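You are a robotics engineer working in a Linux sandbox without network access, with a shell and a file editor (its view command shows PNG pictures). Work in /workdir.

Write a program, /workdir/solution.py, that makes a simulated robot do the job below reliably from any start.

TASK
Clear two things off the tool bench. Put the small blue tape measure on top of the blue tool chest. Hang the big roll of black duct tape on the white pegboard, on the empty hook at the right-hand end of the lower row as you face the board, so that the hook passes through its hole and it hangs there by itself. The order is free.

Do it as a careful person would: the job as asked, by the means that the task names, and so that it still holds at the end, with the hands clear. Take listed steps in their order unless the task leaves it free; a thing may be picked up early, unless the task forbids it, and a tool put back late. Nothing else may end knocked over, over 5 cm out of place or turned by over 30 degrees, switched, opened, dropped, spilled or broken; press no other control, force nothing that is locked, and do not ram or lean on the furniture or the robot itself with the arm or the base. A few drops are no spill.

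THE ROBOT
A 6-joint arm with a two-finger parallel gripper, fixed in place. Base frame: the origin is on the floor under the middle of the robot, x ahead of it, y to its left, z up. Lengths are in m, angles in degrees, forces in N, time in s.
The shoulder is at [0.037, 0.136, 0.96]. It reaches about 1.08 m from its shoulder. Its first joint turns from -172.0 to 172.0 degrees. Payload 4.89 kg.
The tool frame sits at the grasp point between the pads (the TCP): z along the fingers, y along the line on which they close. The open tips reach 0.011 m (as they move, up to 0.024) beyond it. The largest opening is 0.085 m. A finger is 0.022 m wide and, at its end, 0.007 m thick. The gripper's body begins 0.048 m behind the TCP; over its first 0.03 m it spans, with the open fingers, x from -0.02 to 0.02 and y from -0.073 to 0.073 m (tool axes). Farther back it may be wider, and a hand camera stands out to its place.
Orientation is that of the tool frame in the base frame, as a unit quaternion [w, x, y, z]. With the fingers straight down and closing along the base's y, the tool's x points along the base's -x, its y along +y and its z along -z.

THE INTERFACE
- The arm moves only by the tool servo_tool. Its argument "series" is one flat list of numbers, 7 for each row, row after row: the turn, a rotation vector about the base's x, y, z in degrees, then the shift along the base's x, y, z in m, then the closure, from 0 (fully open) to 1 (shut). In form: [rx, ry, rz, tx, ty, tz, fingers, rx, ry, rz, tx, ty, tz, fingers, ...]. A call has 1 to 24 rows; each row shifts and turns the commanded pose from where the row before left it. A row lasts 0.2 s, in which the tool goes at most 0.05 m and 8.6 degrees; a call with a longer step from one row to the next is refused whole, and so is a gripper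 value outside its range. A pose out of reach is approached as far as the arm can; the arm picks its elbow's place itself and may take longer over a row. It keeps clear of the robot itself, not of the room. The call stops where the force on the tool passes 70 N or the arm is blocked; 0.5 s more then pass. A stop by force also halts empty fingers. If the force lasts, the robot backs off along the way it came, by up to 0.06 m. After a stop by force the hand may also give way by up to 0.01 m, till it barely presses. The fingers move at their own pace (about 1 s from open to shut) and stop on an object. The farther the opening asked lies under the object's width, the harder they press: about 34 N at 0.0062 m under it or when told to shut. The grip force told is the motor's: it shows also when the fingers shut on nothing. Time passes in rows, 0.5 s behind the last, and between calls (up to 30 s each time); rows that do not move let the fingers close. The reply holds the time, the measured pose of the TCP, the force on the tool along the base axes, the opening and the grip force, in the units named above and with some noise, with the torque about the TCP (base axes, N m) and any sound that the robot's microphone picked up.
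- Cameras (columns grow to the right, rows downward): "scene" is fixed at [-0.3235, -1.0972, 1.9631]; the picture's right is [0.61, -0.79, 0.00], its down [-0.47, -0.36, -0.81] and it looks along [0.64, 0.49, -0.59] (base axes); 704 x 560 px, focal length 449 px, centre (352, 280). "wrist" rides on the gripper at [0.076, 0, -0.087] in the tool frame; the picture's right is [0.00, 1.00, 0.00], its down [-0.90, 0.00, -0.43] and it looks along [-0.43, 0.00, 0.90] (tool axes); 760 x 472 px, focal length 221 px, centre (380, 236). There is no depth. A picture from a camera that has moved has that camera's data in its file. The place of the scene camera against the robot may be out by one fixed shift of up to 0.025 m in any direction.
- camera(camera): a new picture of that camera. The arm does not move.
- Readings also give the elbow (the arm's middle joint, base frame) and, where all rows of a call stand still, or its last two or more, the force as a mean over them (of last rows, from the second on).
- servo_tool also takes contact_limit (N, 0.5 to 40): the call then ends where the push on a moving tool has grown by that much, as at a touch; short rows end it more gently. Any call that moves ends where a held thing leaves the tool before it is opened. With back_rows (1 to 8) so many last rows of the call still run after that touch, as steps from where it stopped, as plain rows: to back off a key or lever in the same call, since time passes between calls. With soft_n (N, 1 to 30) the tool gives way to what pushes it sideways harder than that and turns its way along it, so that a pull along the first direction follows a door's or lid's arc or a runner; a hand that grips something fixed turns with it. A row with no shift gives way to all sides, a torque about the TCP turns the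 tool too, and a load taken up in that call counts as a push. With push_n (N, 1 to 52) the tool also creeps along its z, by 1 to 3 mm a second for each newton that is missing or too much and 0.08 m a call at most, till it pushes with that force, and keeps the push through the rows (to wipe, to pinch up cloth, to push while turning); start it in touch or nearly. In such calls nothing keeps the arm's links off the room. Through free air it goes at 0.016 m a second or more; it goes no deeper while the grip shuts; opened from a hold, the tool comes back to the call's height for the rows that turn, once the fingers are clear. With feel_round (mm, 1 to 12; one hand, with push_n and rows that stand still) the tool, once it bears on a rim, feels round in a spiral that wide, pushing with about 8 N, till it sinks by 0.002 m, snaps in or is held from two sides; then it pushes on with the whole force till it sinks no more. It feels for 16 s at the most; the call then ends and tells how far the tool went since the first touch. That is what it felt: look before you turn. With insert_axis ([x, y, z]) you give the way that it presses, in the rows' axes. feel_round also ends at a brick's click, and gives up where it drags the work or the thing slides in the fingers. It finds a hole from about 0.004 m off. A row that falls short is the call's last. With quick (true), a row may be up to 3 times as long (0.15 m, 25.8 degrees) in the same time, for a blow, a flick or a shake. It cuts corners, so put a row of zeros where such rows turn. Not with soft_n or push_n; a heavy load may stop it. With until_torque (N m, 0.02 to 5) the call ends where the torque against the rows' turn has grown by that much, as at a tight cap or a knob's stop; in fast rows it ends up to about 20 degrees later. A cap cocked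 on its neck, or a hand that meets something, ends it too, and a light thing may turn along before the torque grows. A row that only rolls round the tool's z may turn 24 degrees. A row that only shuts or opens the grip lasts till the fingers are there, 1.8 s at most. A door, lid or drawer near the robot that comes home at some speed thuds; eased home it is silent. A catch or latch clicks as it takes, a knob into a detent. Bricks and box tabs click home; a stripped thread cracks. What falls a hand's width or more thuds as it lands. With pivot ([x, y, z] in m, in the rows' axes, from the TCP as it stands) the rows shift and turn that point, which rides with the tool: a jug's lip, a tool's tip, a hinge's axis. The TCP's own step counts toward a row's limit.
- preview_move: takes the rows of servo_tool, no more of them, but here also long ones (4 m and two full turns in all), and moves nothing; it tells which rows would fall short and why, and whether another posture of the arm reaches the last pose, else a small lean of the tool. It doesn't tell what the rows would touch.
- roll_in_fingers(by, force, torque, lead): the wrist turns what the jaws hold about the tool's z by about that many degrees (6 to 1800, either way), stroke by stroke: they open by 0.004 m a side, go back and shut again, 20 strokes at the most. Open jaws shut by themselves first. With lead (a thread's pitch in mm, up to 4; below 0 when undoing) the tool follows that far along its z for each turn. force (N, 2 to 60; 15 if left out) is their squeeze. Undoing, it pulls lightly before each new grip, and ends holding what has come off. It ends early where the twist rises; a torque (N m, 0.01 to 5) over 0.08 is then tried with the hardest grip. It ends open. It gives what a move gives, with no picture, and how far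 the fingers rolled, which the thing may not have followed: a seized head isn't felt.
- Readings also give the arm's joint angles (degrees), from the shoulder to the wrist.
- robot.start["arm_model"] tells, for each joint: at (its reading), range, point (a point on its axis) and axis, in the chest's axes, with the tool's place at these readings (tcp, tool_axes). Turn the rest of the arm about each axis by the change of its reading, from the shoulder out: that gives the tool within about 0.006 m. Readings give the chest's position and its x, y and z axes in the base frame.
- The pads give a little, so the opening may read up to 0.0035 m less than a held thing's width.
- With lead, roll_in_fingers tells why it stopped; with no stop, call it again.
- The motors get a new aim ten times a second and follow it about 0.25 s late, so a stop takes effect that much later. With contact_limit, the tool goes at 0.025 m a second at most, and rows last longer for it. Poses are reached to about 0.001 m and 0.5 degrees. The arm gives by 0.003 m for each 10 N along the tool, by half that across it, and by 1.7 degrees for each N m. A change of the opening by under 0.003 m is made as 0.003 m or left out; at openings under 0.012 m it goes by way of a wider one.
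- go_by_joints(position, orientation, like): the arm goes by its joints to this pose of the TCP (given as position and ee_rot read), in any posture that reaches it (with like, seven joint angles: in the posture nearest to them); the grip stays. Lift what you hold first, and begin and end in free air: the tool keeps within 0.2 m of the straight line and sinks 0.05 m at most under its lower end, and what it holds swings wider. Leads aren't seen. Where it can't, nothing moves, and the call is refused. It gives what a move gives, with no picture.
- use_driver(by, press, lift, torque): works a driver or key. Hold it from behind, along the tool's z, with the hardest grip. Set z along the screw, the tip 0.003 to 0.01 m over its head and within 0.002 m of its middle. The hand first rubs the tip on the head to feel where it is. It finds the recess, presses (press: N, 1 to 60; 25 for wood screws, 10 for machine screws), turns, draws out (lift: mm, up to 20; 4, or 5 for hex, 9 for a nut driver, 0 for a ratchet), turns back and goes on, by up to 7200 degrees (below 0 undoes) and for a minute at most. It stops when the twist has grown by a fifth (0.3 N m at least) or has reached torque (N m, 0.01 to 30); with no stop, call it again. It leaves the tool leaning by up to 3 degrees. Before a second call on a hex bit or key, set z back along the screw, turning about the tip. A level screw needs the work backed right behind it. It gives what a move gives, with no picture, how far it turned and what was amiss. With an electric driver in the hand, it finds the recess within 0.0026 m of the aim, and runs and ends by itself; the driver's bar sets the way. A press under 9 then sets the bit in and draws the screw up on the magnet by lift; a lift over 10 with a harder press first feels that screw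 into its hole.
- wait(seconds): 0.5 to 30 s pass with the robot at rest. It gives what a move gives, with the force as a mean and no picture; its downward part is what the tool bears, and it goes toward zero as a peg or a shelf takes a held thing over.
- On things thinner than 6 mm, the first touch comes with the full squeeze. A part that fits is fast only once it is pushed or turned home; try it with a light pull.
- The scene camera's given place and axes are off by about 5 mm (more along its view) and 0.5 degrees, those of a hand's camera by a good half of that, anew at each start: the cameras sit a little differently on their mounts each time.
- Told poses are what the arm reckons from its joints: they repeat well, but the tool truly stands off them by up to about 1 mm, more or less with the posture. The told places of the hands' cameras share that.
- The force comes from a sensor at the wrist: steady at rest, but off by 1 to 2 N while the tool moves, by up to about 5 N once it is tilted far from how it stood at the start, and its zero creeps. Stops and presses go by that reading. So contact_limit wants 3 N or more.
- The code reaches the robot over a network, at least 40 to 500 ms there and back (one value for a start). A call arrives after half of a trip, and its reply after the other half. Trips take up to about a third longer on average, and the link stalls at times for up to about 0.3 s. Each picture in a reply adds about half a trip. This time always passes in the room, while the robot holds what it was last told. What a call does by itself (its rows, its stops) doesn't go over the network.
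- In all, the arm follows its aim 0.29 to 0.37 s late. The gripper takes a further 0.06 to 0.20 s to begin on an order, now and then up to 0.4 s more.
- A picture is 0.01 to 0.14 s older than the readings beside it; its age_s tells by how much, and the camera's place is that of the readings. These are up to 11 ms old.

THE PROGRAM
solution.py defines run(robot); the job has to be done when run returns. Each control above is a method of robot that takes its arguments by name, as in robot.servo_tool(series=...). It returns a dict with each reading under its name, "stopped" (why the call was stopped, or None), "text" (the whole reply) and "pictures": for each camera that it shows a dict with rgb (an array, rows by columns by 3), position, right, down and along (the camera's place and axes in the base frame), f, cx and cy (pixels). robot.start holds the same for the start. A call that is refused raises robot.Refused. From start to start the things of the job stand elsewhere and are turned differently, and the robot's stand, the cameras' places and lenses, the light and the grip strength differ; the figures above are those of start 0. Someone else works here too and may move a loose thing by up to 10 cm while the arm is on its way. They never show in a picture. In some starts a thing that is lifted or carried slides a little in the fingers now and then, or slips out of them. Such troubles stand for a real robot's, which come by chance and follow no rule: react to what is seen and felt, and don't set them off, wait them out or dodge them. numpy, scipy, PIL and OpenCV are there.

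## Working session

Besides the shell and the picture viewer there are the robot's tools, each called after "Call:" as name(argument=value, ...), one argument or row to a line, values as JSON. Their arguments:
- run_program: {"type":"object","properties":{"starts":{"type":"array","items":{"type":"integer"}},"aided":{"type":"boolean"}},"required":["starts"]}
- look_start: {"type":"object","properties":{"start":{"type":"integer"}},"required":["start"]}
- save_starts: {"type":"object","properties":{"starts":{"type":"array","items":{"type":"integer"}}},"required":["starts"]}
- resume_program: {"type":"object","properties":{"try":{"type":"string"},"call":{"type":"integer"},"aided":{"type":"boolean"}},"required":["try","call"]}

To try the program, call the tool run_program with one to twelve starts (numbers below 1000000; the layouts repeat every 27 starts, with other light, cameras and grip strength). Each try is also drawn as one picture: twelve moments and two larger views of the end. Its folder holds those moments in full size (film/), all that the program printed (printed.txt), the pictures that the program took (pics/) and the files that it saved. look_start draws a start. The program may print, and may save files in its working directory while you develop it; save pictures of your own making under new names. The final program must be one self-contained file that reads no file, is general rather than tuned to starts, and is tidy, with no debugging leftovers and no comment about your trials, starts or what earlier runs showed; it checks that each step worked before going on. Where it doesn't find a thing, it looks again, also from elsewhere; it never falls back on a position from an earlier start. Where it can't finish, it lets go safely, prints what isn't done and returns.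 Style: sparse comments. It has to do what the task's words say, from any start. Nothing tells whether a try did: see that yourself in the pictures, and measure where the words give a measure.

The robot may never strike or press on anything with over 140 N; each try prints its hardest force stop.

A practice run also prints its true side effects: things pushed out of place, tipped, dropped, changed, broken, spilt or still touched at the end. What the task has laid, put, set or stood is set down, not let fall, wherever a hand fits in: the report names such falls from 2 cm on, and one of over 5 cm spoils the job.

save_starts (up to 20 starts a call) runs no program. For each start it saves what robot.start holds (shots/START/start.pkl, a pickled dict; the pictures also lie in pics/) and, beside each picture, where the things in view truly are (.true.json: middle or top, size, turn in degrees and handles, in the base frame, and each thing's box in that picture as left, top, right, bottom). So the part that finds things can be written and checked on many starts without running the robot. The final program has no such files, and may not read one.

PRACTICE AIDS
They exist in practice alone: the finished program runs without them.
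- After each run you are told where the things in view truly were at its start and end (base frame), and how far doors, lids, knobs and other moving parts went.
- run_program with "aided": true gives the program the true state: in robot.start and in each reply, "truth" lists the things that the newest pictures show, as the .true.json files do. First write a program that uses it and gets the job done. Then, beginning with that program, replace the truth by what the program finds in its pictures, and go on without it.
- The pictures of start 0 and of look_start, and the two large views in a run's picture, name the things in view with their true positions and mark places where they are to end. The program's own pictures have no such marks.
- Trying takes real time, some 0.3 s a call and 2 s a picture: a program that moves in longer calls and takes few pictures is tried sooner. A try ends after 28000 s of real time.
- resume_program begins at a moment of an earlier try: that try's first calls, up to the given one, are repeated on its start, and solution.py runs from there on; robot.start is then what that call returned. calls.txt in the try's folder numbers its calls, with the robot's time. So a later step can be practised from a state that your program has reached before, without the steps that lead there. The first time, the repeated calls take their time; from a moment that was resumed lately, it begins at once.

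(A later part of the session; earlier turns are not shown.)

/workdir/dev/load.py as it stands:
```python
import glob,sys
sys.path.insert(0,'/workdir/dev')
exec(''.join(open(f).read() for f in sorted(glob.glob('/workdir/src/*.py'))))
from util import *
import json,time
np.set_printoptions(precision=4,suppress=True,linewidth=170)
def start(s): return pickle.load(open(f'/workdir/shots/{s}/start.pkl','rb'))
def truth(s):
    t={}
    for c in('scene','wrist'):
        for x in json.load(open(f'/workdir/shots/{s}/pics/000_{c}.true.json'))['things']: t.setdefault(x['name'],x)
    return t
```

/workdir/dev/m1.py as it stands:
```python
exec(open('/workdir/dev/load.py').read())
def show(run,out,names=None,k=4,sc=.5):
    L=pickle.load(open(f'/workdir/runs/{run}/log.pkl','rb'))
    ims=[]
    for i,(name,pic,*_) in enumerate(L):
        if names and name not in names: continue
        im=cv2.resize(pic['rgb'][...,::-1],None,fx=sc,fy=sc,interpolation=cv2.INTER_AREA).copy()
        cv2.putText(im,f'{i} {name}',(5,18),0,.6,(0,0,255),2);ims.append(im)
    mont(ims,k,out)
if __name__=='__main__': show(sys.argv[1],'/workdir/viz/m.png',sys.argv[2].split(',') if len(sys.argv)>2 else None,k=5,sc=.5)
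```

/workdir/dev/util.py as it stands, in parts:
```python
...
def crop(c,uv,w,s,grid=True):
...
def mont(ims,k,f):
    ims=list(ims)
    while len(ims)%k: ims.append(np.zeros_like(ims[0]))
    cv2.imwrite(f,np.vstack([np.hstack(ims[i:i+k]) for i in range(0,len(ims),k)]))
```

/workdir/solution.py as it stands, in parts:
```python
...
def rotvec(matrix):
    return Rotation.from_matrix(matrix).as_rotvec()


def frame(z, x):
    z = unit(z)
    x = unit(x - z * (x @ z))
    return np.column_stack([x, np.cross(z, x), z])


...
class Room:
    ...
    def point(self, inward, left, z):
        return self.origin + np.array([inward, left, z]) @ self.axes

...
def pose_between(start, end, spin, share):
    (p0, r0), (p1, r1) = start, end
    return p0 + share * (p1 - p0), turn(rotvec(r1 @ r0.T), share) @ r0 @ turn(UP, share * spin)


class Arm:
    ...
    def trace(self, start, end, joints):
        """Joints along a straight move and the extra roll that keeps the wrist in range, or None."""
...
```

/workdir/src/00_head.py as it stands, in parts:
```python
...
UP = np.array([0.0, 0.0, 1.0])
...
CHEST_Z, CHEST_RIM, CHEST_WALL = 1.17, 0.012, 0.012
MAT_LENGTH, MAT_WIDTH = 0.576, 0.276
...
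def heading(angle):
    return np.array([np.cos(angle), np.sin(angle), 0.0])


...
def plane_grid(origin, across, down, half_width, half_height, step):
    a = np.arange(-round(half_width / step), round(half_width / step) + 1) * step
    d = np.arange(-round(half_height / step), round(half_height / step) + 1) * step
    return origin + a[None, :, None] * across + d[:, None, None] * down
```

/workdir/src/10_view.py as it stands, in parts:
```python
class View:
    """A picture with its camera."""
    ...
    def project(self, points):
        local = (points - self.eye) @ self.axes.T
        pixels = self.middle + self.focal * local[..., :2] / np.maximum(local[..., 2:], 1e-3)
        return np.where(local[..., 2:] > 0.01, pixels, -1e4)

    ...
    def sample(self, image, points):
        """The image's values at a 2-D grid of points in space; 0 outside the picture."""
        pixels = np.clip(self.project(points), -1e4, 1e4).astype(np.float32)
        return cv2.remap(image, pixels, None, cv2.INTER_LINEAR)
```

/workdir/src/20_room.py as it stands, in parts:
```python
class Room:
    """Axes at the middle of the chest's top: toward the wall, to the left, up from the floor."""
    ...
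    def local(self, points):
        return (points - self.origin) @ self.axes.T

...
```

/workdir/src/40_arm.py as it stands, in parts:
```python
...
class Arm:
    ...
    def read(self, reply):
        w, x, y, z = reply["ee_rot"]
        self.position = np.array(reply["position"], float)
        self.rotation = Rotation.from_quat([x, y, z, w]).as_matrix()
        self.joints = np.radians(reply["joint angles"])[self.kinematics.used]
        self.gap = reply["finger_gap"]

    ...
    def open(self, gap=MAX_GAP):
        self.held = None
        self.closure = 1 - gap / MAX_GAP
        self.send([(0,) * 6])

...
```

View /workdir/viz/m.png

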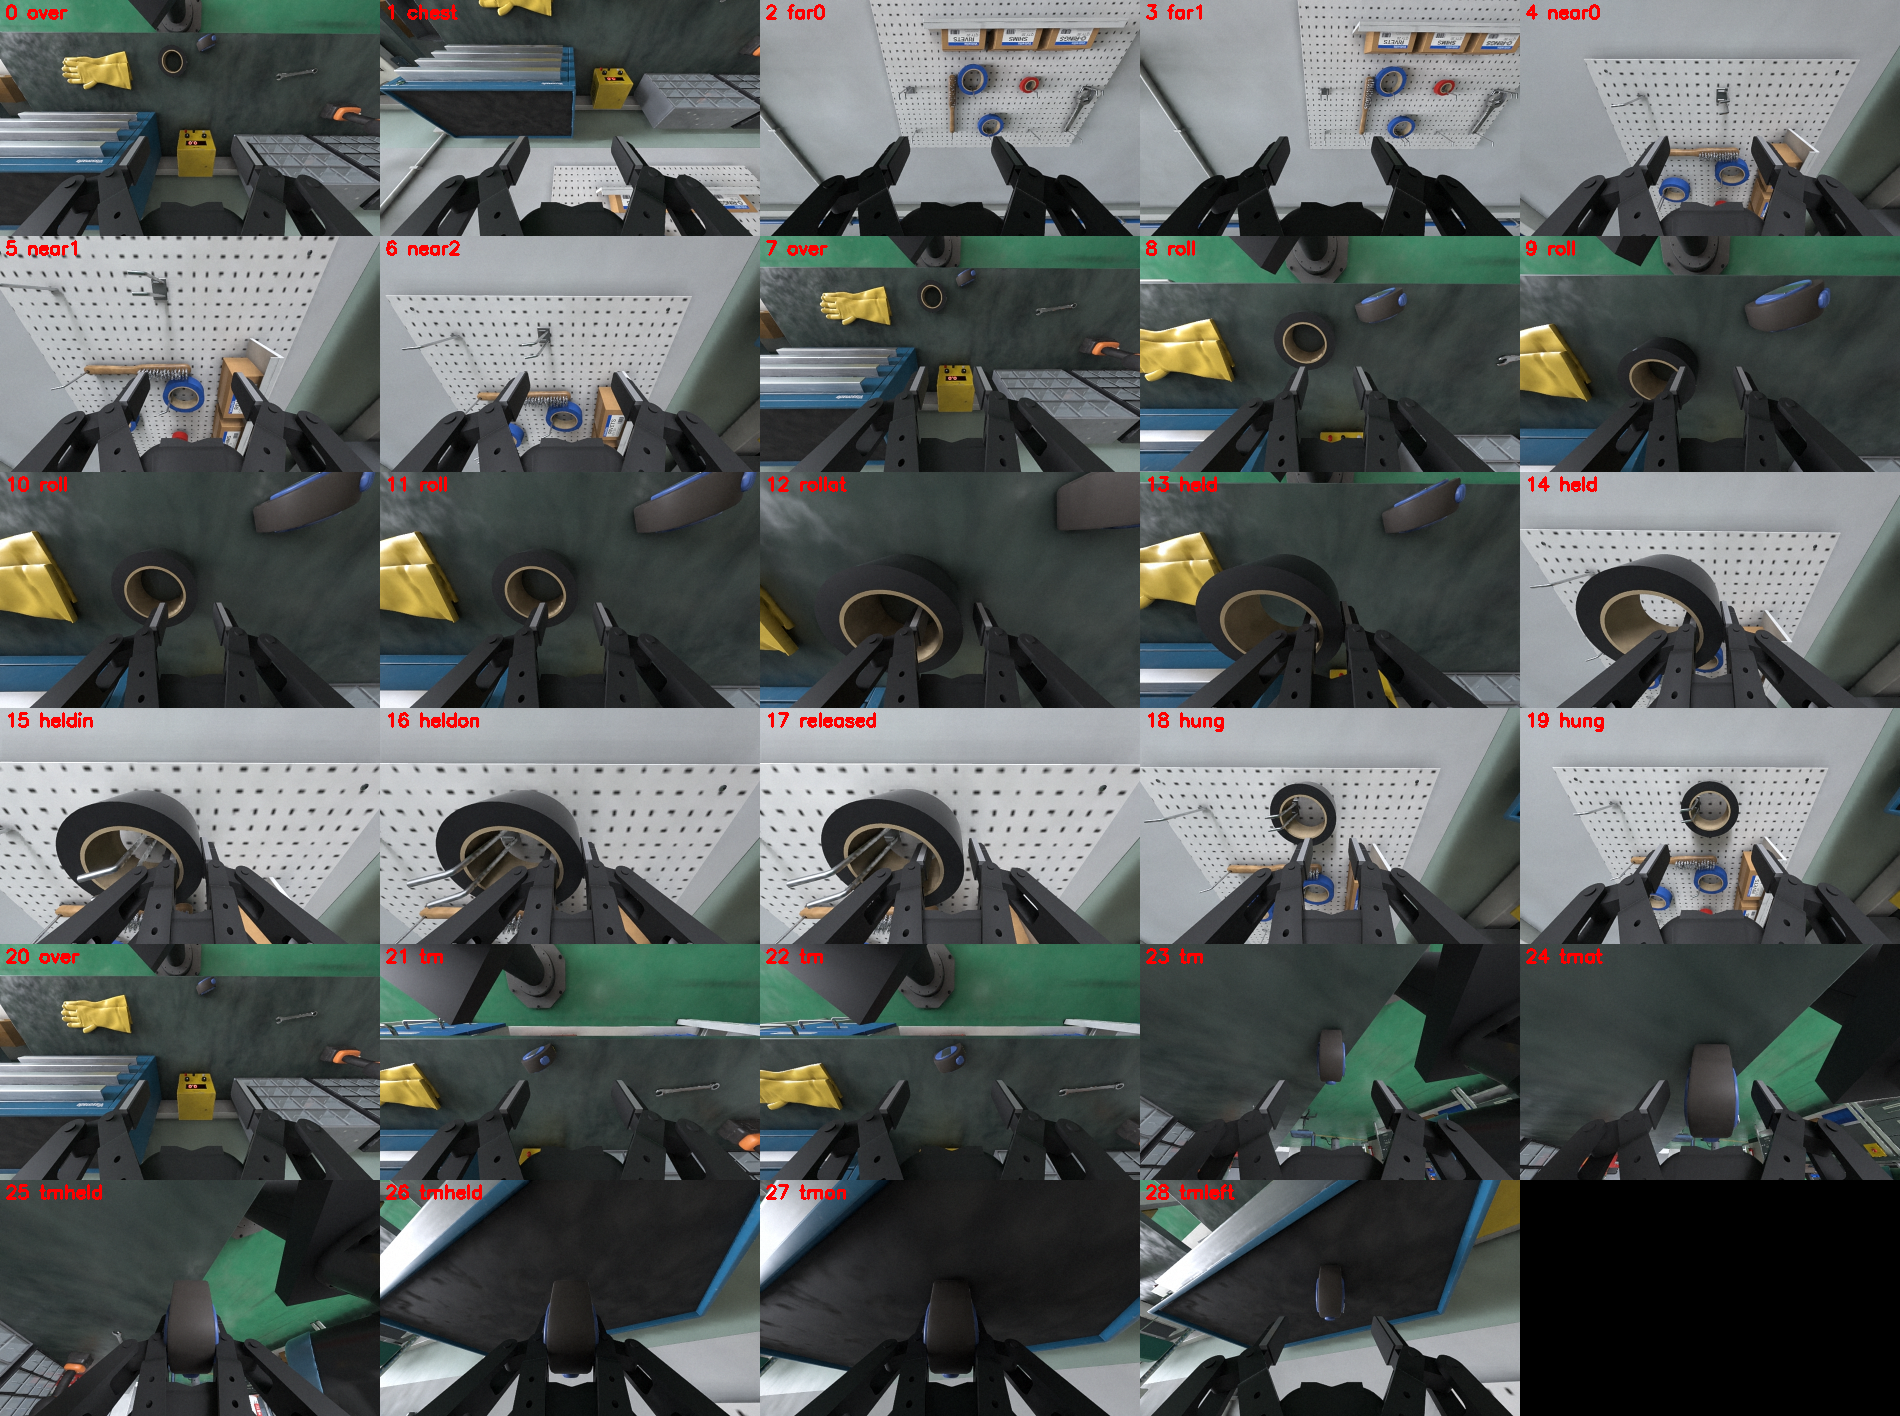

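```bash
cd /workdir; grep -n -A14 "tmat" runs/007_start19/printed.txt | cut -c1-200 | head -24; echo; grep -n -A6 "tmat" runs/007_start1/printed.txt | cut -c1-200 | head -12; cat runs/007_start19/calls.txt | head -5; ls runs/007_start19; python3 dev/m1.py 007_start19 tm,tmat,tmheld,tmon,tmleft,over
```

```text
80:shot tmat [('duct tape', [0.645, -0.672, 1.567], 59.0, 87), ('tape measure', [0.626, -0.26, 0.853], 56.0, 1)]
81-109.5 [0.6267, -0.2606, 0.8531] F [-0.2, 0.4, 0.4] gap 0.0345 [-29.4, 31.1, 0.0, 96.7, 126.0, 110.0, 95.0]   
82-111.8 [0.6259, -0.2602, 0.9532] F [-0.4, 0.2, -2.6] gap 0.032 [-29.4, 23.9, 0.0, 90.9, 112.9, 110.0, 95.0]   
83-shot tmheld [('duct tape', [0.645, -0.672, 1.567], 59.0, 87), ('tape measure', [0.63, -0.254, 0.9], 54.0, 1)]
84-spot 0.1 40
85-117.2 [0.4634, -0.2221, 1.2804] F [0.3, -0.3, 0.3] gap 0.0 [-38.2, -10.7, 0.0, 85.1, 88.9, 104.1, 44.0] stopped in row 16: the held thing left the tool; the commanded pose is thud 
86-SETBACK it slipped out of the fingers
87-119.3 [0.4634, -0.2221, 1.2803] F [0.2, 0.1, 0.3] gap 0.0852 [-38.2, -10.7, 0.0, 85.1, 88.9, 104.2, 44.1]   
88-120.2 [0.4633, -0.2219, 1.3101] F [0.3, 0.1, -0.1] gap 0.0852 [-38.2, -9.5, 0.0, 79.6, 84.6, 104.2, 44.0]   
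89-121.1 [0.4633, -0.222, 1.3099] F [0.2, -0.1, 0.0] gap 0.0852 [-38.2, -9.5, 0.0, 79.6, 84.6, 104.2, 44.0]   
90-123.7 [0.4633, -0.2225, 1.2808] F [0.1, 0.1, 0.3] gap 0.0852 [-45.8, -3.4, 0.0, 72.7, 69.1, 90.0, -0.8]   
91-shot over [('duct tape', [0.645, -0.672, 1.567], 59.0, 87), ('tape measure', [0.461, -0.214, 0.853], 103.0, 1)]
92-126.7 [0.4893, -0.1436, 1.003] F [0.5, -0.1, 0.1] gap 0.0852 [-35.7, -4.7, 0.0, 115.4, 110.9, 90.0, 9.3]   
93-shot tm [('duct tape', [0.645, -0.672, 1.567], 59.0, 87), ('tape measure', [0.461, -0.214, 0.853], 103.0, 1)]
94-127.9 [0.4391, -0.1925, 1.0027] F [0.9, -0.2, 0.6] gap 0.0852 [-45.5, -8.8, 0.0, 119.0, 110.4, 89.8, -0.4]   
--
100:shot tmat [('duct tape', [0.645, -0.672, 1.567], 59.0, 87), ('tape measure', [0.461, -0.214, 0.853], 103.0, 1)]
101-137.0 [0.4614, -0.2142, 0.8537] F [-0.1, 0.3, 1.5] gap 0.0341 [-38.6, 9.3, 0.0, 136.8, 161.7, 102.2, 36.6]   
102-139.3 [0.4609, -0.2144, 0.9526] F [0.1, -0.2, -2.3] gap 0.0341 [-38.6, -4.1, 0.0, 130.1, 141.7, 102.2, 36.6]   
103-shot tmheld [('duct tape', [0.645, -0.672, 1.567], 59.0, 87), ('tape measure', [0.46, -0.215, 0.952], 103.0, 0)]
104-spot 0.1 0
105-144.2 [0.4631, -0.2218, 1.2796] F [0.6, -0.1, -1.7] gap 0.0341 [-39.3, -11.7, 0.0, 86.3, 90.4, 102.0, 35.9]   
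106-148.7 [0.3784, -0.6751, 1.2542] F [-0.1, 0.5, -1.9] gap 0.0341 [-74.8, 24.8, 0.0, 50.3, 95.4, 91.0, 2.4]   
107-shot tmheld [('duct tape', [0.645, -0.672, 1.567], 59.0, 87), ('tape measure', [0.377, -0.675, 1.254], 103.0, 1)]

80:shot tmat [('duct tape', [0.68, -0.636, 1.567], 59.0, 87), ('tape measure', [0.712, -0.113, 0.853], 60.0, 1)]
81-122.7 [0.7117, -0.1132, 0.853] F [-0.2, 0.9, -0.3] gap 0.034 [-14.7, 36.3, 0.0, 86.4, 117.3, 108.9, 106.2]   
82-125.0 [0.7114, -0.1133, 0.9473] F [0.4, 0.3, -1.3] gap 0.0 [-14.7, 30.4, 0.0, 80.8, 105.9, 108.9, 106.2] stopped in row 8: the held thing left the tool; the commanded pose is   
83-SETBACK it slipped out of the fingers
84-127.3 [0.7115, -0.1133, 0.9474] F [0.2, 0.5, -1.5] gap 0.0853 [-14.7, 30.5, 0.0, 80.7, 105.8, 108.9, 106.2]   
85-128.3 [0.7115, -0.1135, 0.9774] F [-0.1, 0.7, -0.8] gap 0.0853 [-14.7, 29.1, 0.0, 78.3, 102.0, 108.9, 106.2]   
86-129.4 [0.7116, -0.1136, 0.9772] F [-0.2, 0.8, -0.9] gap 0.0853 [-14.7, 29.1, 0.0, 78.2, 102.0, 108.9, 106.2]   
--
97:shot tmat [('duct tape', [0.68, -0.636, 1.567], 59.0, 87), ('tape measure', [0.715, -0.107, 0.853], 60.0, 1)]
98-149.8 [0.7151, -0.1071, 0.8528] F [-0.3, 1.1, -0.3] gap 0.034 [-14.0, 36.9, 0.0, 85.4, 116.2, 109.3, 107.4]   
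99-152.2 [0.7152, -0.1071, 0.9529] F [0.4, 0.5, -0.7] gap 0.0 [-14.0, 30.9, 0.0, 79.2, 104.0, 109.3, 107.4] stopped in row 9: the held thing left the tool; the commanded pose is  thud 
100-SETBACK it slipped out of the fingers
1 2.7 s servo_tool
2 2.8 s camera
3 5.5 s servo_tool
4 5.6 s camera
5 8.5 s servo_tool
calls.txt
film
film.png
log.pkl
pics
printed.txt
solution.py
```

View /workdir/viz/m.png

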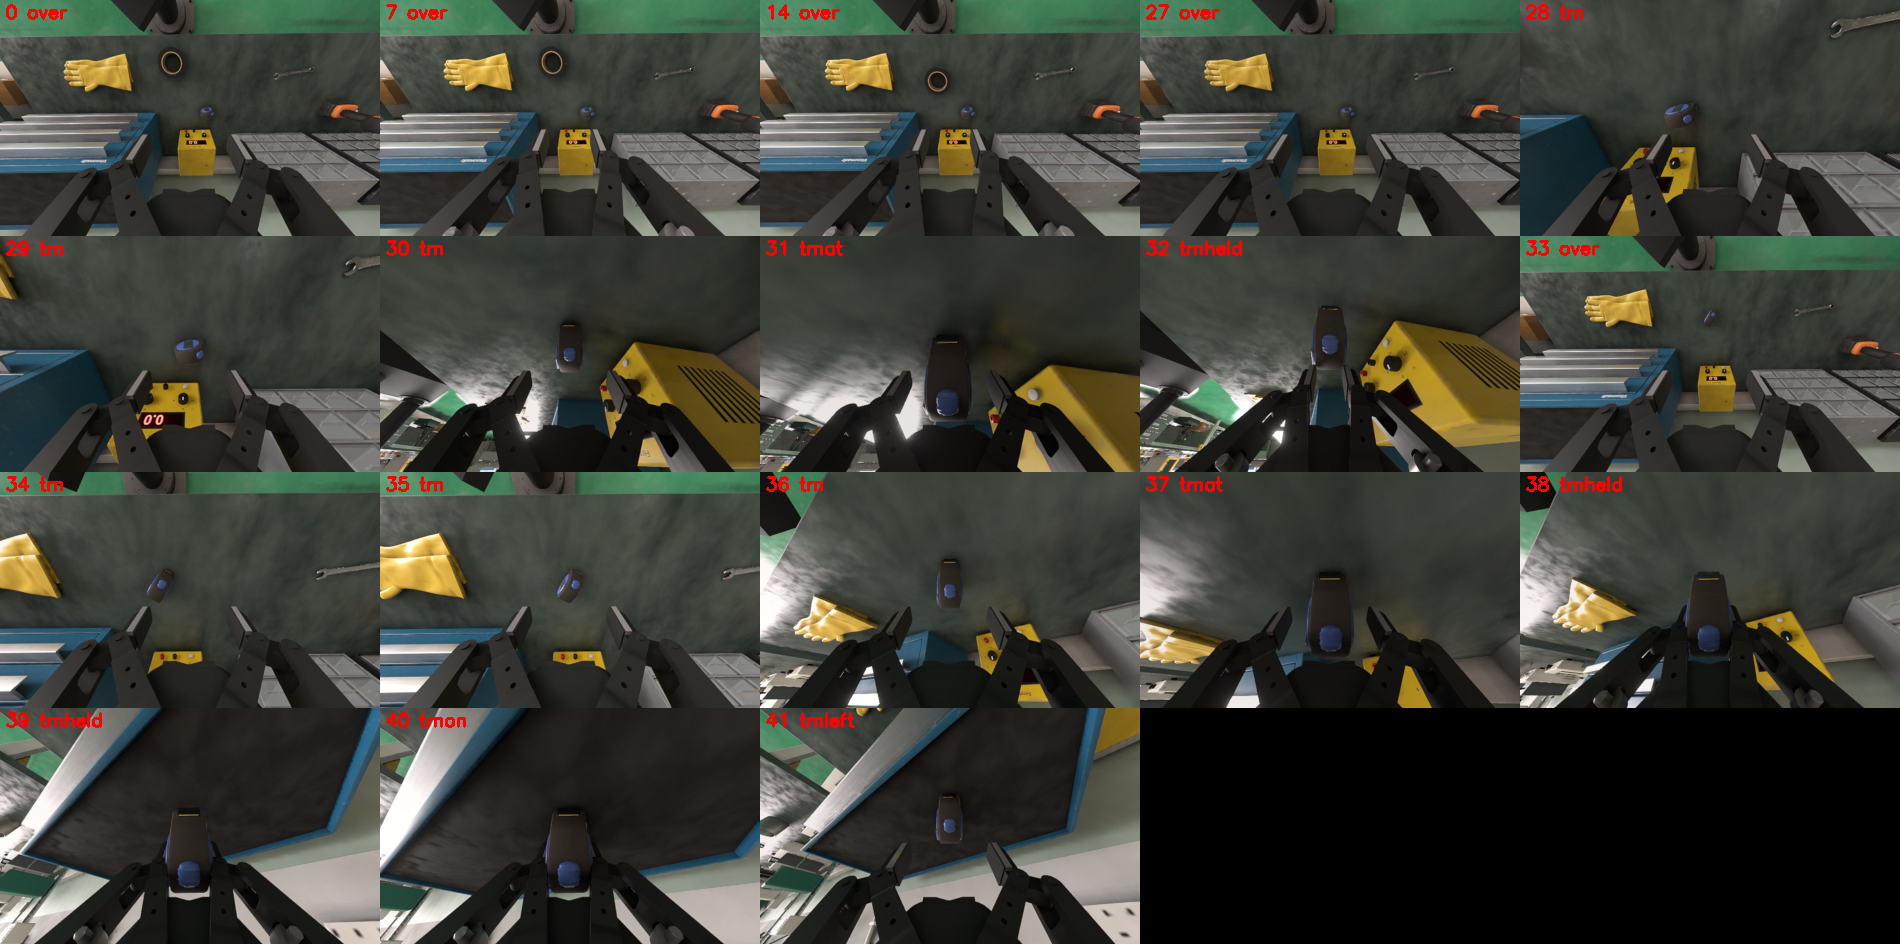

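```bash
cd /workdir; cat >> dev/load.py <<'E'
RUNS=['006_start0','006_start24']+[f'007_start{s}' for s in (1,2,4,10,12,14,17,19)]
def log(run): return pickle.load(open(f'/workdir/runs/{run}/log.pkl','rb'))
def true_room(T):
    ch=T['tool chest top'];return Room(np.array(ch['top']),heading(np.radians(ch['yaw']+90)))
def u8(x): return np.clip(x,0,255).astype(np.uint8)
E
cat > dev/t2.py <<'E'
exec(open('/workdir/dev/load.py').read())
ims=[]
for run in RUNS:
    for name,pic,T,p,R,gap in log(run):
        t=T['tape measure'];c=np.array(t['centre']);e=heading(np.radians(t['yaw']));s=np.cross(UP,e)
        v=View(pic,True);d=v.eye-c;dist=np.linalg.norm(d);cs=d@s/dist
        uv=v.project(c)
        if name in('roll','rollat','held','tm') and dist<.3 and abs(cs)>.45 and 40<uv[0]<720 and 30<uv[1]<300:
            g=plane_grid(c+s*.017*np.sign(cs),e,-UP,.06,.05,.0004)
            im=u8(v.sample(v.rgb,g)[...,::-1]*1.8).copy()
            for k in range(-5,6):
                cv2.line(im,(150+25*k,0),(150+25*k,6),(0,0,255));cv2.line(im,(0,125+25*k),(6,125+25*k),(0,0,255))
            cv2.putText(im,f'{run[4:]} {cs:.2f} {dist:.2f}',(10,22),0,.5,(0,255,255))
            ims.append((abs(cs)/dist,im))
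print(len(ims),t)
ims.sort(key=lambda x:-x[0])
mont([i for _,i in ims[:24]],6,'/workdir/viz/m.png')
E
python3 dev/t2.py
```

```text
2 {'name': 'tape measure', 'centre': [0.377, -0.675, 1.203], 'size': [0.072, 0.032, 0.067], 'yaw': 103.0, 'tilt': 1, 'foot_top_z': [1.17, 1.237]}
```

View /workdir/viz/m.png

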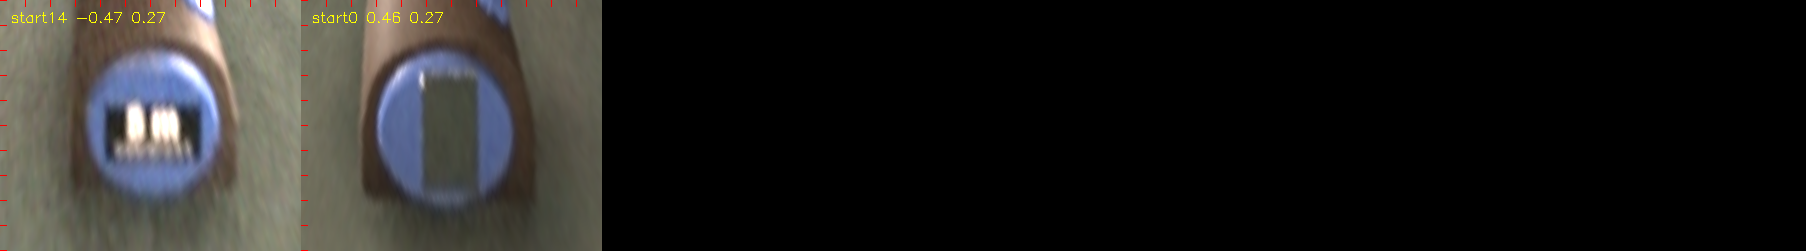

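```bash
cd /workdir; cat > dev/t2.py <<'E'
exec(open('/workdir/dev/load.py').read())
ims=[]
a=np.linspace(0,np.pi,13)
prof=np.vstack([[.034,-.0335],np.c_[.033*np.cos(a),.033*np.sin(a)],[-.033,-.0335],[.034,-.0335]])
for run in RUNS:
    k=0
    for name,pic,T,p,R,gap in log(run):
        t=T['tape measure'];c=np.array(t['centre']);e=heading(np.radians(t['yaw']));s=np.cross(UP,e)
        v=View(pic,True);d=v.eye-c;dist=np.linalg.norm(d);cs=d@s/dist
        uv=v.project(c)
        if name in('roll','held','tm','tmat') and dist<.3 and 40<uv[0]<720 and 30<uv[1]<300:
            k+=1
            if k%2 and run!='006_start0': continue
            w=int(221*.06/((c-v.eye)@v.axes[2]));sc=100/w
            x0,y0=int(uv[0])-w,int(uv[1])-w
            im=cv2.resize(u8(crop(pic,uv,w,1,False)*1.8),(200,200),interpolation=cv2.INTER_CUBIC);im0=im.copy()
            def dr(P,col): cv2.polylines(im,[np.int32((((v.project(P)-[x0,y0])+.5)*sc-.5)*16)],False,col,1,cv2.LINE_AA,4)
            for y in(-.013,.013): dr(c+prof[:,:1]*e+prof[:,1:]*UP+y*s,(0,0,255))
            b=np.linspace(0,2*np.pi,25)[:,None]
            dr(c+.026*(np.cos(b)*e+np.sin(b)*UP)+.016*s*np.sign(cs),(0,255,0))
            dr(np.array([c+.0335*UP,c+.0335*UP+.02*e]),(0,255,255))
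            ims.append(np.hstack([im0,im]))
print(len(ims))
mont(ims[:28],4,'/workdir/viz/m.png')
E
python3 dev/t2.py
```

```text
48
```

View /workdir/viz/m.png

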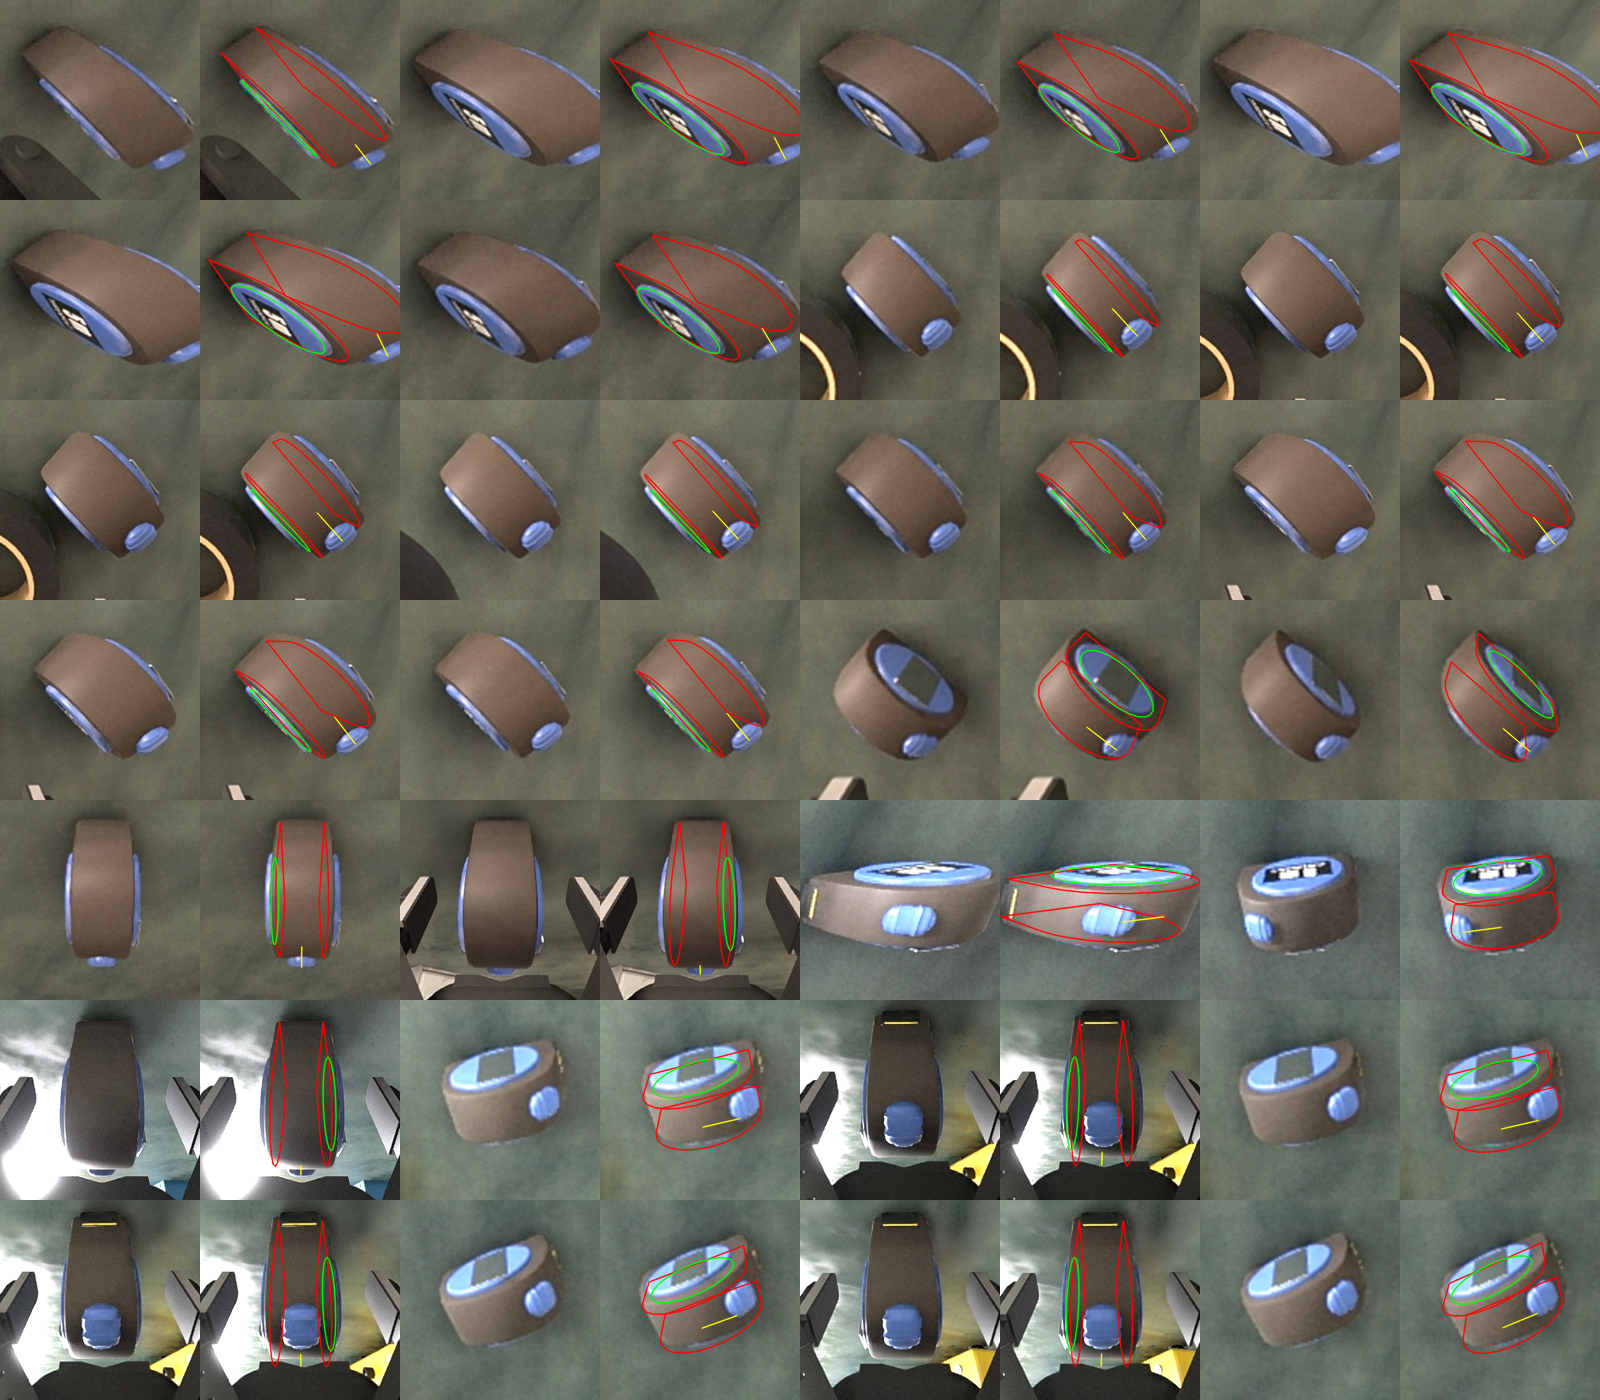

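```bash
cd /workdir; cat > dev/t3.py <<'E'
exec(open('/workdir/dev/load.py').read())
def feat(rgb):
    L=np.log(cv2.GaussianBlur(rgb,(0,0),.8)+8)
    return np.dstack([L[...,0]-L[...,1],L[...,2]-L[...,1],L.mean(2)])
for run in RUNS:
    done=0
    for name,pic,T,p,R,gap in log(run):
        if name!='tm': continue
        done+=1
        if done==2: continue
        if done>3: break
        t=T['tape measure'];c=np.array(t['centre']);e=heading(np.radians(t['yaw']));s=np.cross(UP,e)
        v=View(pic,True);F=feat(v.rgb);room=true_room(T)
        g=plane_grid(c*[1,1,0]+UP*.82,room.left,room.inward,.12,.09,.003)
        ok=(v.sample(v.clear,g)>.99)&(np.linalg.norm(g-c,axis=2)>.07)&(room.local(g)[...,0]>-.48)
        b=v.sample(F,g)[ok];m=np.median(b,0)
        a=np.linspace(1.5,3,12)[:,None,None];y=np.linspace(-.008,.008,5)[None,:,None]
        nrm=np.cos(a)*e+np.sin(a)*UP;P=c+.033*nrm+y*s
        vis=((v.eye-P)*nrm).sum(2)>.02
        band=v.sample(F,P)[vis]-m
        btn=v.sample(F,(c+.017*e+.034*UP)[None,None])[0,0]-m
        print(run[4:],'bench',m.round(2),'spread',(np.percentile(b-m,[3,97],axis=0)).T.round(2).tolist().__repr__()[:0],np.percentile(b-m,[3,97],axis=0).T.round(2).ravel(),'band',np.median(band,0).round(2) if len(band) else '', 'btn',btn.round(2))
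E
python3 dev/t3.py
```

```text
start0 bench [-0.   -0.15  4.2 ] spread  [-0.03  0.03 -0.01  0.02 -0.19  0.12] band [0.16 0.03 0.2 ] btn [-0.11  0.48  0.18]
start0 bench [ 0.   -0.15  4.12] spread  [-0.03  0.18 -0.03  0.03 -0.2   0.11] band [ 0.17  0.   -0.03] btn [-0.1   0.41  0.2 ]
start24 bench [-0.09 -0.05  4.23] spread  [-0.04  0.05 -0.02  0.03 -0.22  0.14] band [ 0.18 -0.05 -0.47] btn [-0.1   0.43  0.16]
start24 bench [-0.07 -0.04  4.19] spread  [-0.05  0.14 -0.03  0.04 -0.41  0.64] band [ 0.16 -0.05 -0.49] btn [-0.04  0.29  0.45]
start1 bench [-0.09 -0.08  4.24] spread  [-0.04  0.04 -0.05  0.02 -0.15  0.16] band [ 0.16 -0.01  0.04] btn [ 0.16  0.07 -0.39]
start1 bench [-0.08 -0.08  4.3 ] spread  [-0.06  0.13 -0.1   0.04 -0.24  0.5 ] band [0.04 0.   0.12] btn [ 0.19 -0.02 -0.33]
start4 bench [-0.01 -0.15  4.32] spread  [-0.05  0.06 -0.02  0.03 -0.17  0.22] band [ 0.18 -0.03 -0.03] btn [-0.13  0.47  0.15]
start4 bench [-0.   -0.15  4.3 ] spread  [-0.04  0.17 -0.03  0.02 -0.27  0.12] band [ 0.17 -0.03 -0.1 ] btn [-0.1   0.4   0.14]
start10 bench [-0.11 -0.03  4.25] spread  [-0.03  0.05 -0.02  0.02 -0.13  0.1 ] band [ 0.16 -0.01 -0.05] btn [-0.11  0.44  0.09]
start10 bench [-0.12 -0.04  4.12] spread  [-0.04  0.17 -0.03  0.03 -0.15  0.1 ] band [0.18 0.01 0.07] btn [-0.19  0.44  0.29]
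start12 bench [-0.05 -0.13  4.43] spread  [-0.05  0.05 -0.05  0.05 -0.16  0.14] band [0.18 0.01 0.12] btn [-0.08  0.41  0.5 ]
start12 bench [-0.04 -0.12  4.34] spread  [-0.06  0.18 -0.13  0.12 -0.24  0.16] band [ 0.18 -0.    0.07] btn [-0.11  0.48  0.4 ]
start14 bench [-0.   -0.13  4.41] spread  [-0.03  0.03 -0.02  0.02 -0.09  0.08] band [ 0.17 -0.04 -0.49] btn [-0.07  0.41  0.07]
start14 bench [-0.   -0.13  4.46] spread  [-0.03  0.16 -0.03  0.05 -0.38  0.41] band [ 0.17 -0.02 -0.55] btn [0.02 0.15 0.8 ]
start17 bench [ 0.03 -0.16  4.02] spread  [-0.05  0.04 -0.02  0.02 -0.16  0.19] band [ 0.18 -0.04 -0.08] btn [-0.09  0.41  0.21]
start17 bench [ 0.04 -0.16  4.12] spread  [-0.04  0.16 -0.03  0.02 -0.3   0.15] band [ 0.16 -0.04 -0.17] btn [-0.07  0.19 -0.04]
start19 bench [-0.06 -0.1   4.14] spread  [-0.03  0.09 -0.14  0.02 -0.23  0.15] band [ 0.19 -0.01  0.  ] btn [-0.1   0.46  0.32]
start19 bench [-0.04 -0.1   4.07] spread  [-0.07  0.14 -0.21  0.05 -0.31  0.61] band [0.11 0.03 0.27] btn [0.01 0.31 0.14]
```

```bash
cd /workdir; cat runs/007_start2/calls.txt; cat runs/007_start2/printed.txt | cut -c1-220; cp solution.py dev/aided_solution_v1.py
cat > dev/tail_prev.py <<'E'

def run(robot):
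    arm=Arm(robot)
    T={t['name']:t for t in robot.start['truth']}
    print(arm.position,np.degrees(arm.joints))
    ch=T['tool chest top'];n=heading(np.radians(ch['yaw']+90))
    room=arm.room=Room(np.array(ch['top']),n)
    print(room.origin,n)
    for nm,(p,R) in dict(level=(room.point(-.2,.46,1.58),frame(n,-UP)),facing=(room.point(-.15,.36,1.55),room.facing),facing2=(room.point(-.3,.36,1.55),room.facing)).items():
        k=8
        poses=[pose_between(arm.pose,(p,R),0,s) for s in np.linspace(0,1,k+1)]
        rows=[(*np.degrees(rotvec(r1@r0.T)),*(p1-p0),0) for (p0,r0),(p1,r1) in zip(poses,poses[1:])]
        r=robot.preview_move(series=[float(v) for row in rows for v in row])
        print(nm,{k:v for k,v in r.items() if k not in('pictures','truth')})
        t=arm.trace(arm.pose,(p,R),arm.joints);print(t and (np.degrees(t[0]).round(),t[1]))
E
cat src/*.py dev/tail_prev.py > solution.py
```

```text
1 3.8 s servo_tool
2 4.0 s camera
3 7.0 s servo_tool
4 7.3 s camera
5 8.9 s servo_tool
3.8 [0.3915, -0.2933, 1.2797] F [1.4, 0.7, -0.3] gap 0.0853 [-59.1, -6.1, 0.0, 75.3, 69.3, 90.0, -14.1]   
shot over [('duct tape', [0.283, -0.283, 0.844], 45.0, 0), ('tape measure', [0.33, -0.115, 0.853], 36.0, 1)]
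7.0 [0.2862, -0.4704, 1.4197] F [-0.6, -0.2, 0.7] gap 0.0853 [-86.8, -1.2, 0.0, 56.4, 73.8, 74.3, -39.3]   
shot chest [('duct tape', [0.283, -0.283, 0.844], 45.0, 0), ('tape measure', [0.33, -0.115, 0.853], 36.0, 1)]
8.9 [0.3127, -0.4561, 1.4454] F [-1.4, -0.2, -0.3] gap 0.0853 [-86.6, -6.6, 0.0, 63.1, 83.9, 68.0, -36.2]   
Traceback (most recent call last):
  File "solution.py", line 337, in run
    try: job(arm,shot)
         ~~~^^^^^^^^^^
  File "solution.py", line 347, in job
    arm.travel(room.point(-.2,.46,1.58),level);shot('far0')
    ~~~~~~~~~~^^^^^^^^^^^^^^^^^^^^^^^^^^^^^^^^
  File "solution.py", line 294, in travel
    raise Setback("the arm fell short")
<run_path>.Setback: the arm fell short
```

Call:
resume_program(
  try="007_start2",
  call=3,
  aided=true,
)

```text
start 2: the program ran to its end; ended at 8 s after 3 calls; force stops 0; side effects: none; picture: runs/008_start2/film.png
truly, at the start (base frame, m): tape measure middle [0.33, -0.115, 0.853], turned 36.0 degrees; tool chest top top [0.265, -0.845, 1.17], turned -135.0 degrees; duct tape middle [0.283, -0.283, 0.844], turned 45.0 degrees; bottom right pegboard hook top [0.568, -0.735, 1.603], turned -135.0 degrees
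truly, at the end (base frame, m): tape measure middle [0.33, -0.115, 0.853], turned 36.0 degrees; tool chest top top [0.265, -0.845, 1.17], turned -135.0 degrees; duct tape middle [0.283, -0.283, 0.844], turned 45.0 degrees; bottom right pegboard hook top [0.568, -0.735, 1.603], turned -135.0 degrees
[ 0.2861 -0.4702  1.4197] [-86.8  -1.2  56.4  73.8  74.3 -39.3]
[ 0.265 -0.845  0.   ] [ 0.70710678 -0.70710678  0.        ]
level {'stopped': None, 'text': "would fall short: row 2, 3, 4, 5, 6, 7, 8 (row 2: the arm would meet the robot's body; short by 0.022 m and 6.0 degrees; another posture of the arm reaches the last pose)", 'would fall short': "row 2, 3, 4, 5, 6, 7, 8 (row 2: the arm would meet the robot's body; short by 0.022 m and 6.0 degrees; another posture of the arm reaches the last pose)"}
(array([[-87.,  -1.,  56.,  74.,  74., -39.],
       [-87.,  -8.,  65.,  87.,  66., -35.],
       [-85., -14.,  73., 103.,  60., -28.],
       [-82., -17.,  81., 122.,  57., -19.],
       [-77., -17.,  86., 144.,  59.,  -8.],
       [-70., -15.,  89., 164.,  65.,   0.]]), np.float64(-0.0))
facing {'stopped': None, 'text': 'every row is in reach', 'every row is in reach': ''}
(array([[-87.,  -1.,  56.,  74.,  74., -39.],
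       [-84.,  -5.,  63.,  88.,  76., -45.],
       [-81.,  -9.,  70., 102.,  77., -52.],
       [-80., -11.,  76., 117.,  76., -60.],
       [-79., -12.,  82., 131.,  73., -68.],
       [-79., -12.,  85., 145.,  68., -76.],
       [-80., -10.,  87., 158.,  62., -83.],
       [-81.,  -7.,  87., 170.,  54., -90.]]), np.float64(0.0))
facing2 {'stopped': None, 'text': "would fall short: row 2, 3, 4, 5, 6, 7, 8 (row 2: the arm would meet the robot's body; short by 0.019 m and 13.0 degrees; no clear posture reaches the last pose from here; it does with the tool turned by [-11.0, -11.0, 0.0] degrees about the base axes)", 'would fall short': "row 2, 3, 4, 5, 6, 7, 8 (row 2: the arm would meet the robot's body; short by 0.019 m and 13.0 degrees; no clear posture reaches the last pose from here; it does with the tool turned by [-11.0, -11.0, 0.0] degrees about the base axes)"}
(array([[ -87.,   -1.,   56.,   74.,   74.,  -39.],
       [ -86.,   -8.,   65.,   87.,   75.,  -47.],
       [ -86.,  -14.,   74.,  100.,   74.,  -55.],
       [ -88.,  -20.,   82.,  112.,   70.,  -65.],
       [ -91.,  -24.,   89.,  124.,   63.,  -74.],
       [ -95.,  -28.,   95.,  136.,   53.,  -82.],
       [-101.,  -29.,   99.,  147.,   41.,  -88.],
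       [-107.,  -28.,  101.,  163.,   28.,  -90.]]), np.float64(0.0))
```

```bash
cd /workdir; ls src dev; cat > src/11_chest.py <<'E'


def find_chest(view, around, reach, angles, step):
    """(middle of the top, direction toward the wall, score) of the blue-rimmed mat that fits best."""
    red, blue = view.rgb[..., 0], view.rgb[..., 2]
    blueness = np.clip(((blue - red) / (blue + red + 10) - 0.15) / 0.2, 0, 1)
    half = np.array([MAT_LENGTH, MAT_WIDTH]) / 2
    offsets = plane_grid(np.zeros(2), np.array([1, 0]), np.array([0, 1]), *(half + 2 * CHEST_WALL), step)
    beyond = (np.abs(offsets) - half).max(2)
    parts = [(beyond > 0) & (beyond <= CHEST_WALL), (beyond <= 0) & (beyond > -CHEST_WALL), beyond < -0.03]
    best = None, None, 0.0
    for angle in angles:
        inward = heading(angle)
        grid = plane_grid(around * [1, 1, 0] + UP * (CHEST_Z + CHEST_RIM), np.cross(UP, inward), inward,
                          *(half + 2 * CHEST_WALL + reach), step)
        seen = view.sample(view.clear, grid)
        image = view.sample(blueness, grid) * seen
        shares, (rim, edge, mat) = [], [[] for _ in parts]
E
cat > dev/t4.py <<'E'
exec(open('/workdir/dev/util.py').read())
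import sys
src=''.join(open(f'/workdir/src/{f}').read() for f in('00_head.py','10_view.py','20_room.py'))
exec(src)
import json
RUNS=['006_start0','006_start24']+[f'007_start{s}' for s in (1,2,4,10,12,14,17,19)]
ims=[]
for run in RUNS[:6]:
    L=pickle.load(open(f'/workdir/runs/{run}/log.pkl','rb'))
    name,pic,T,*_=[x for x in L if x[0]=='chest'][0]
    ch=T['tool chest top'];n=heading(np.radians(ch['yaw']+90));room=Room(np.array(ch['top']),n)
    s=int(run.split('start')[1]);sc=pickle.load(open(f'/workdir/shots/{s}/start.pkl','rb'))['pictures']['scene']
    for v in View(pic,True),View(sc,False):
        g=plane_grid(room.point(0,0,1.182),-room.left,-n,.36,.2,.0016)
        im=np.clip(v.sample(v.rgb,g)[...,::-1]*1.4,0,255).astype(np.uint8).copy()
        for h in((.288,.138),(.3,.15)):
            for sx in(-1,1):
              for sy in(-1,1):
                cv2.circle(im,(int(225+sx*h[0]/.0016),int(125+sy*h[1]/.0016)),1,(0,0,255),-1)
        ims.append(im)
mont(ims,4,'/workdir/viz/m.png')
E
rm src/11_chest.py; python3 dev/t4.py
```

```text
dev:
aided_solution_v1.py
aided_tail.py
chest_look.py
load.py
m1.py
reach.py
summ.py
t1.py
t2.py
t3.py
tail_prev.py
util.py

src:
00_head.py
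10_view.py
20_room.py
30_kin.py
40_arm.py
```

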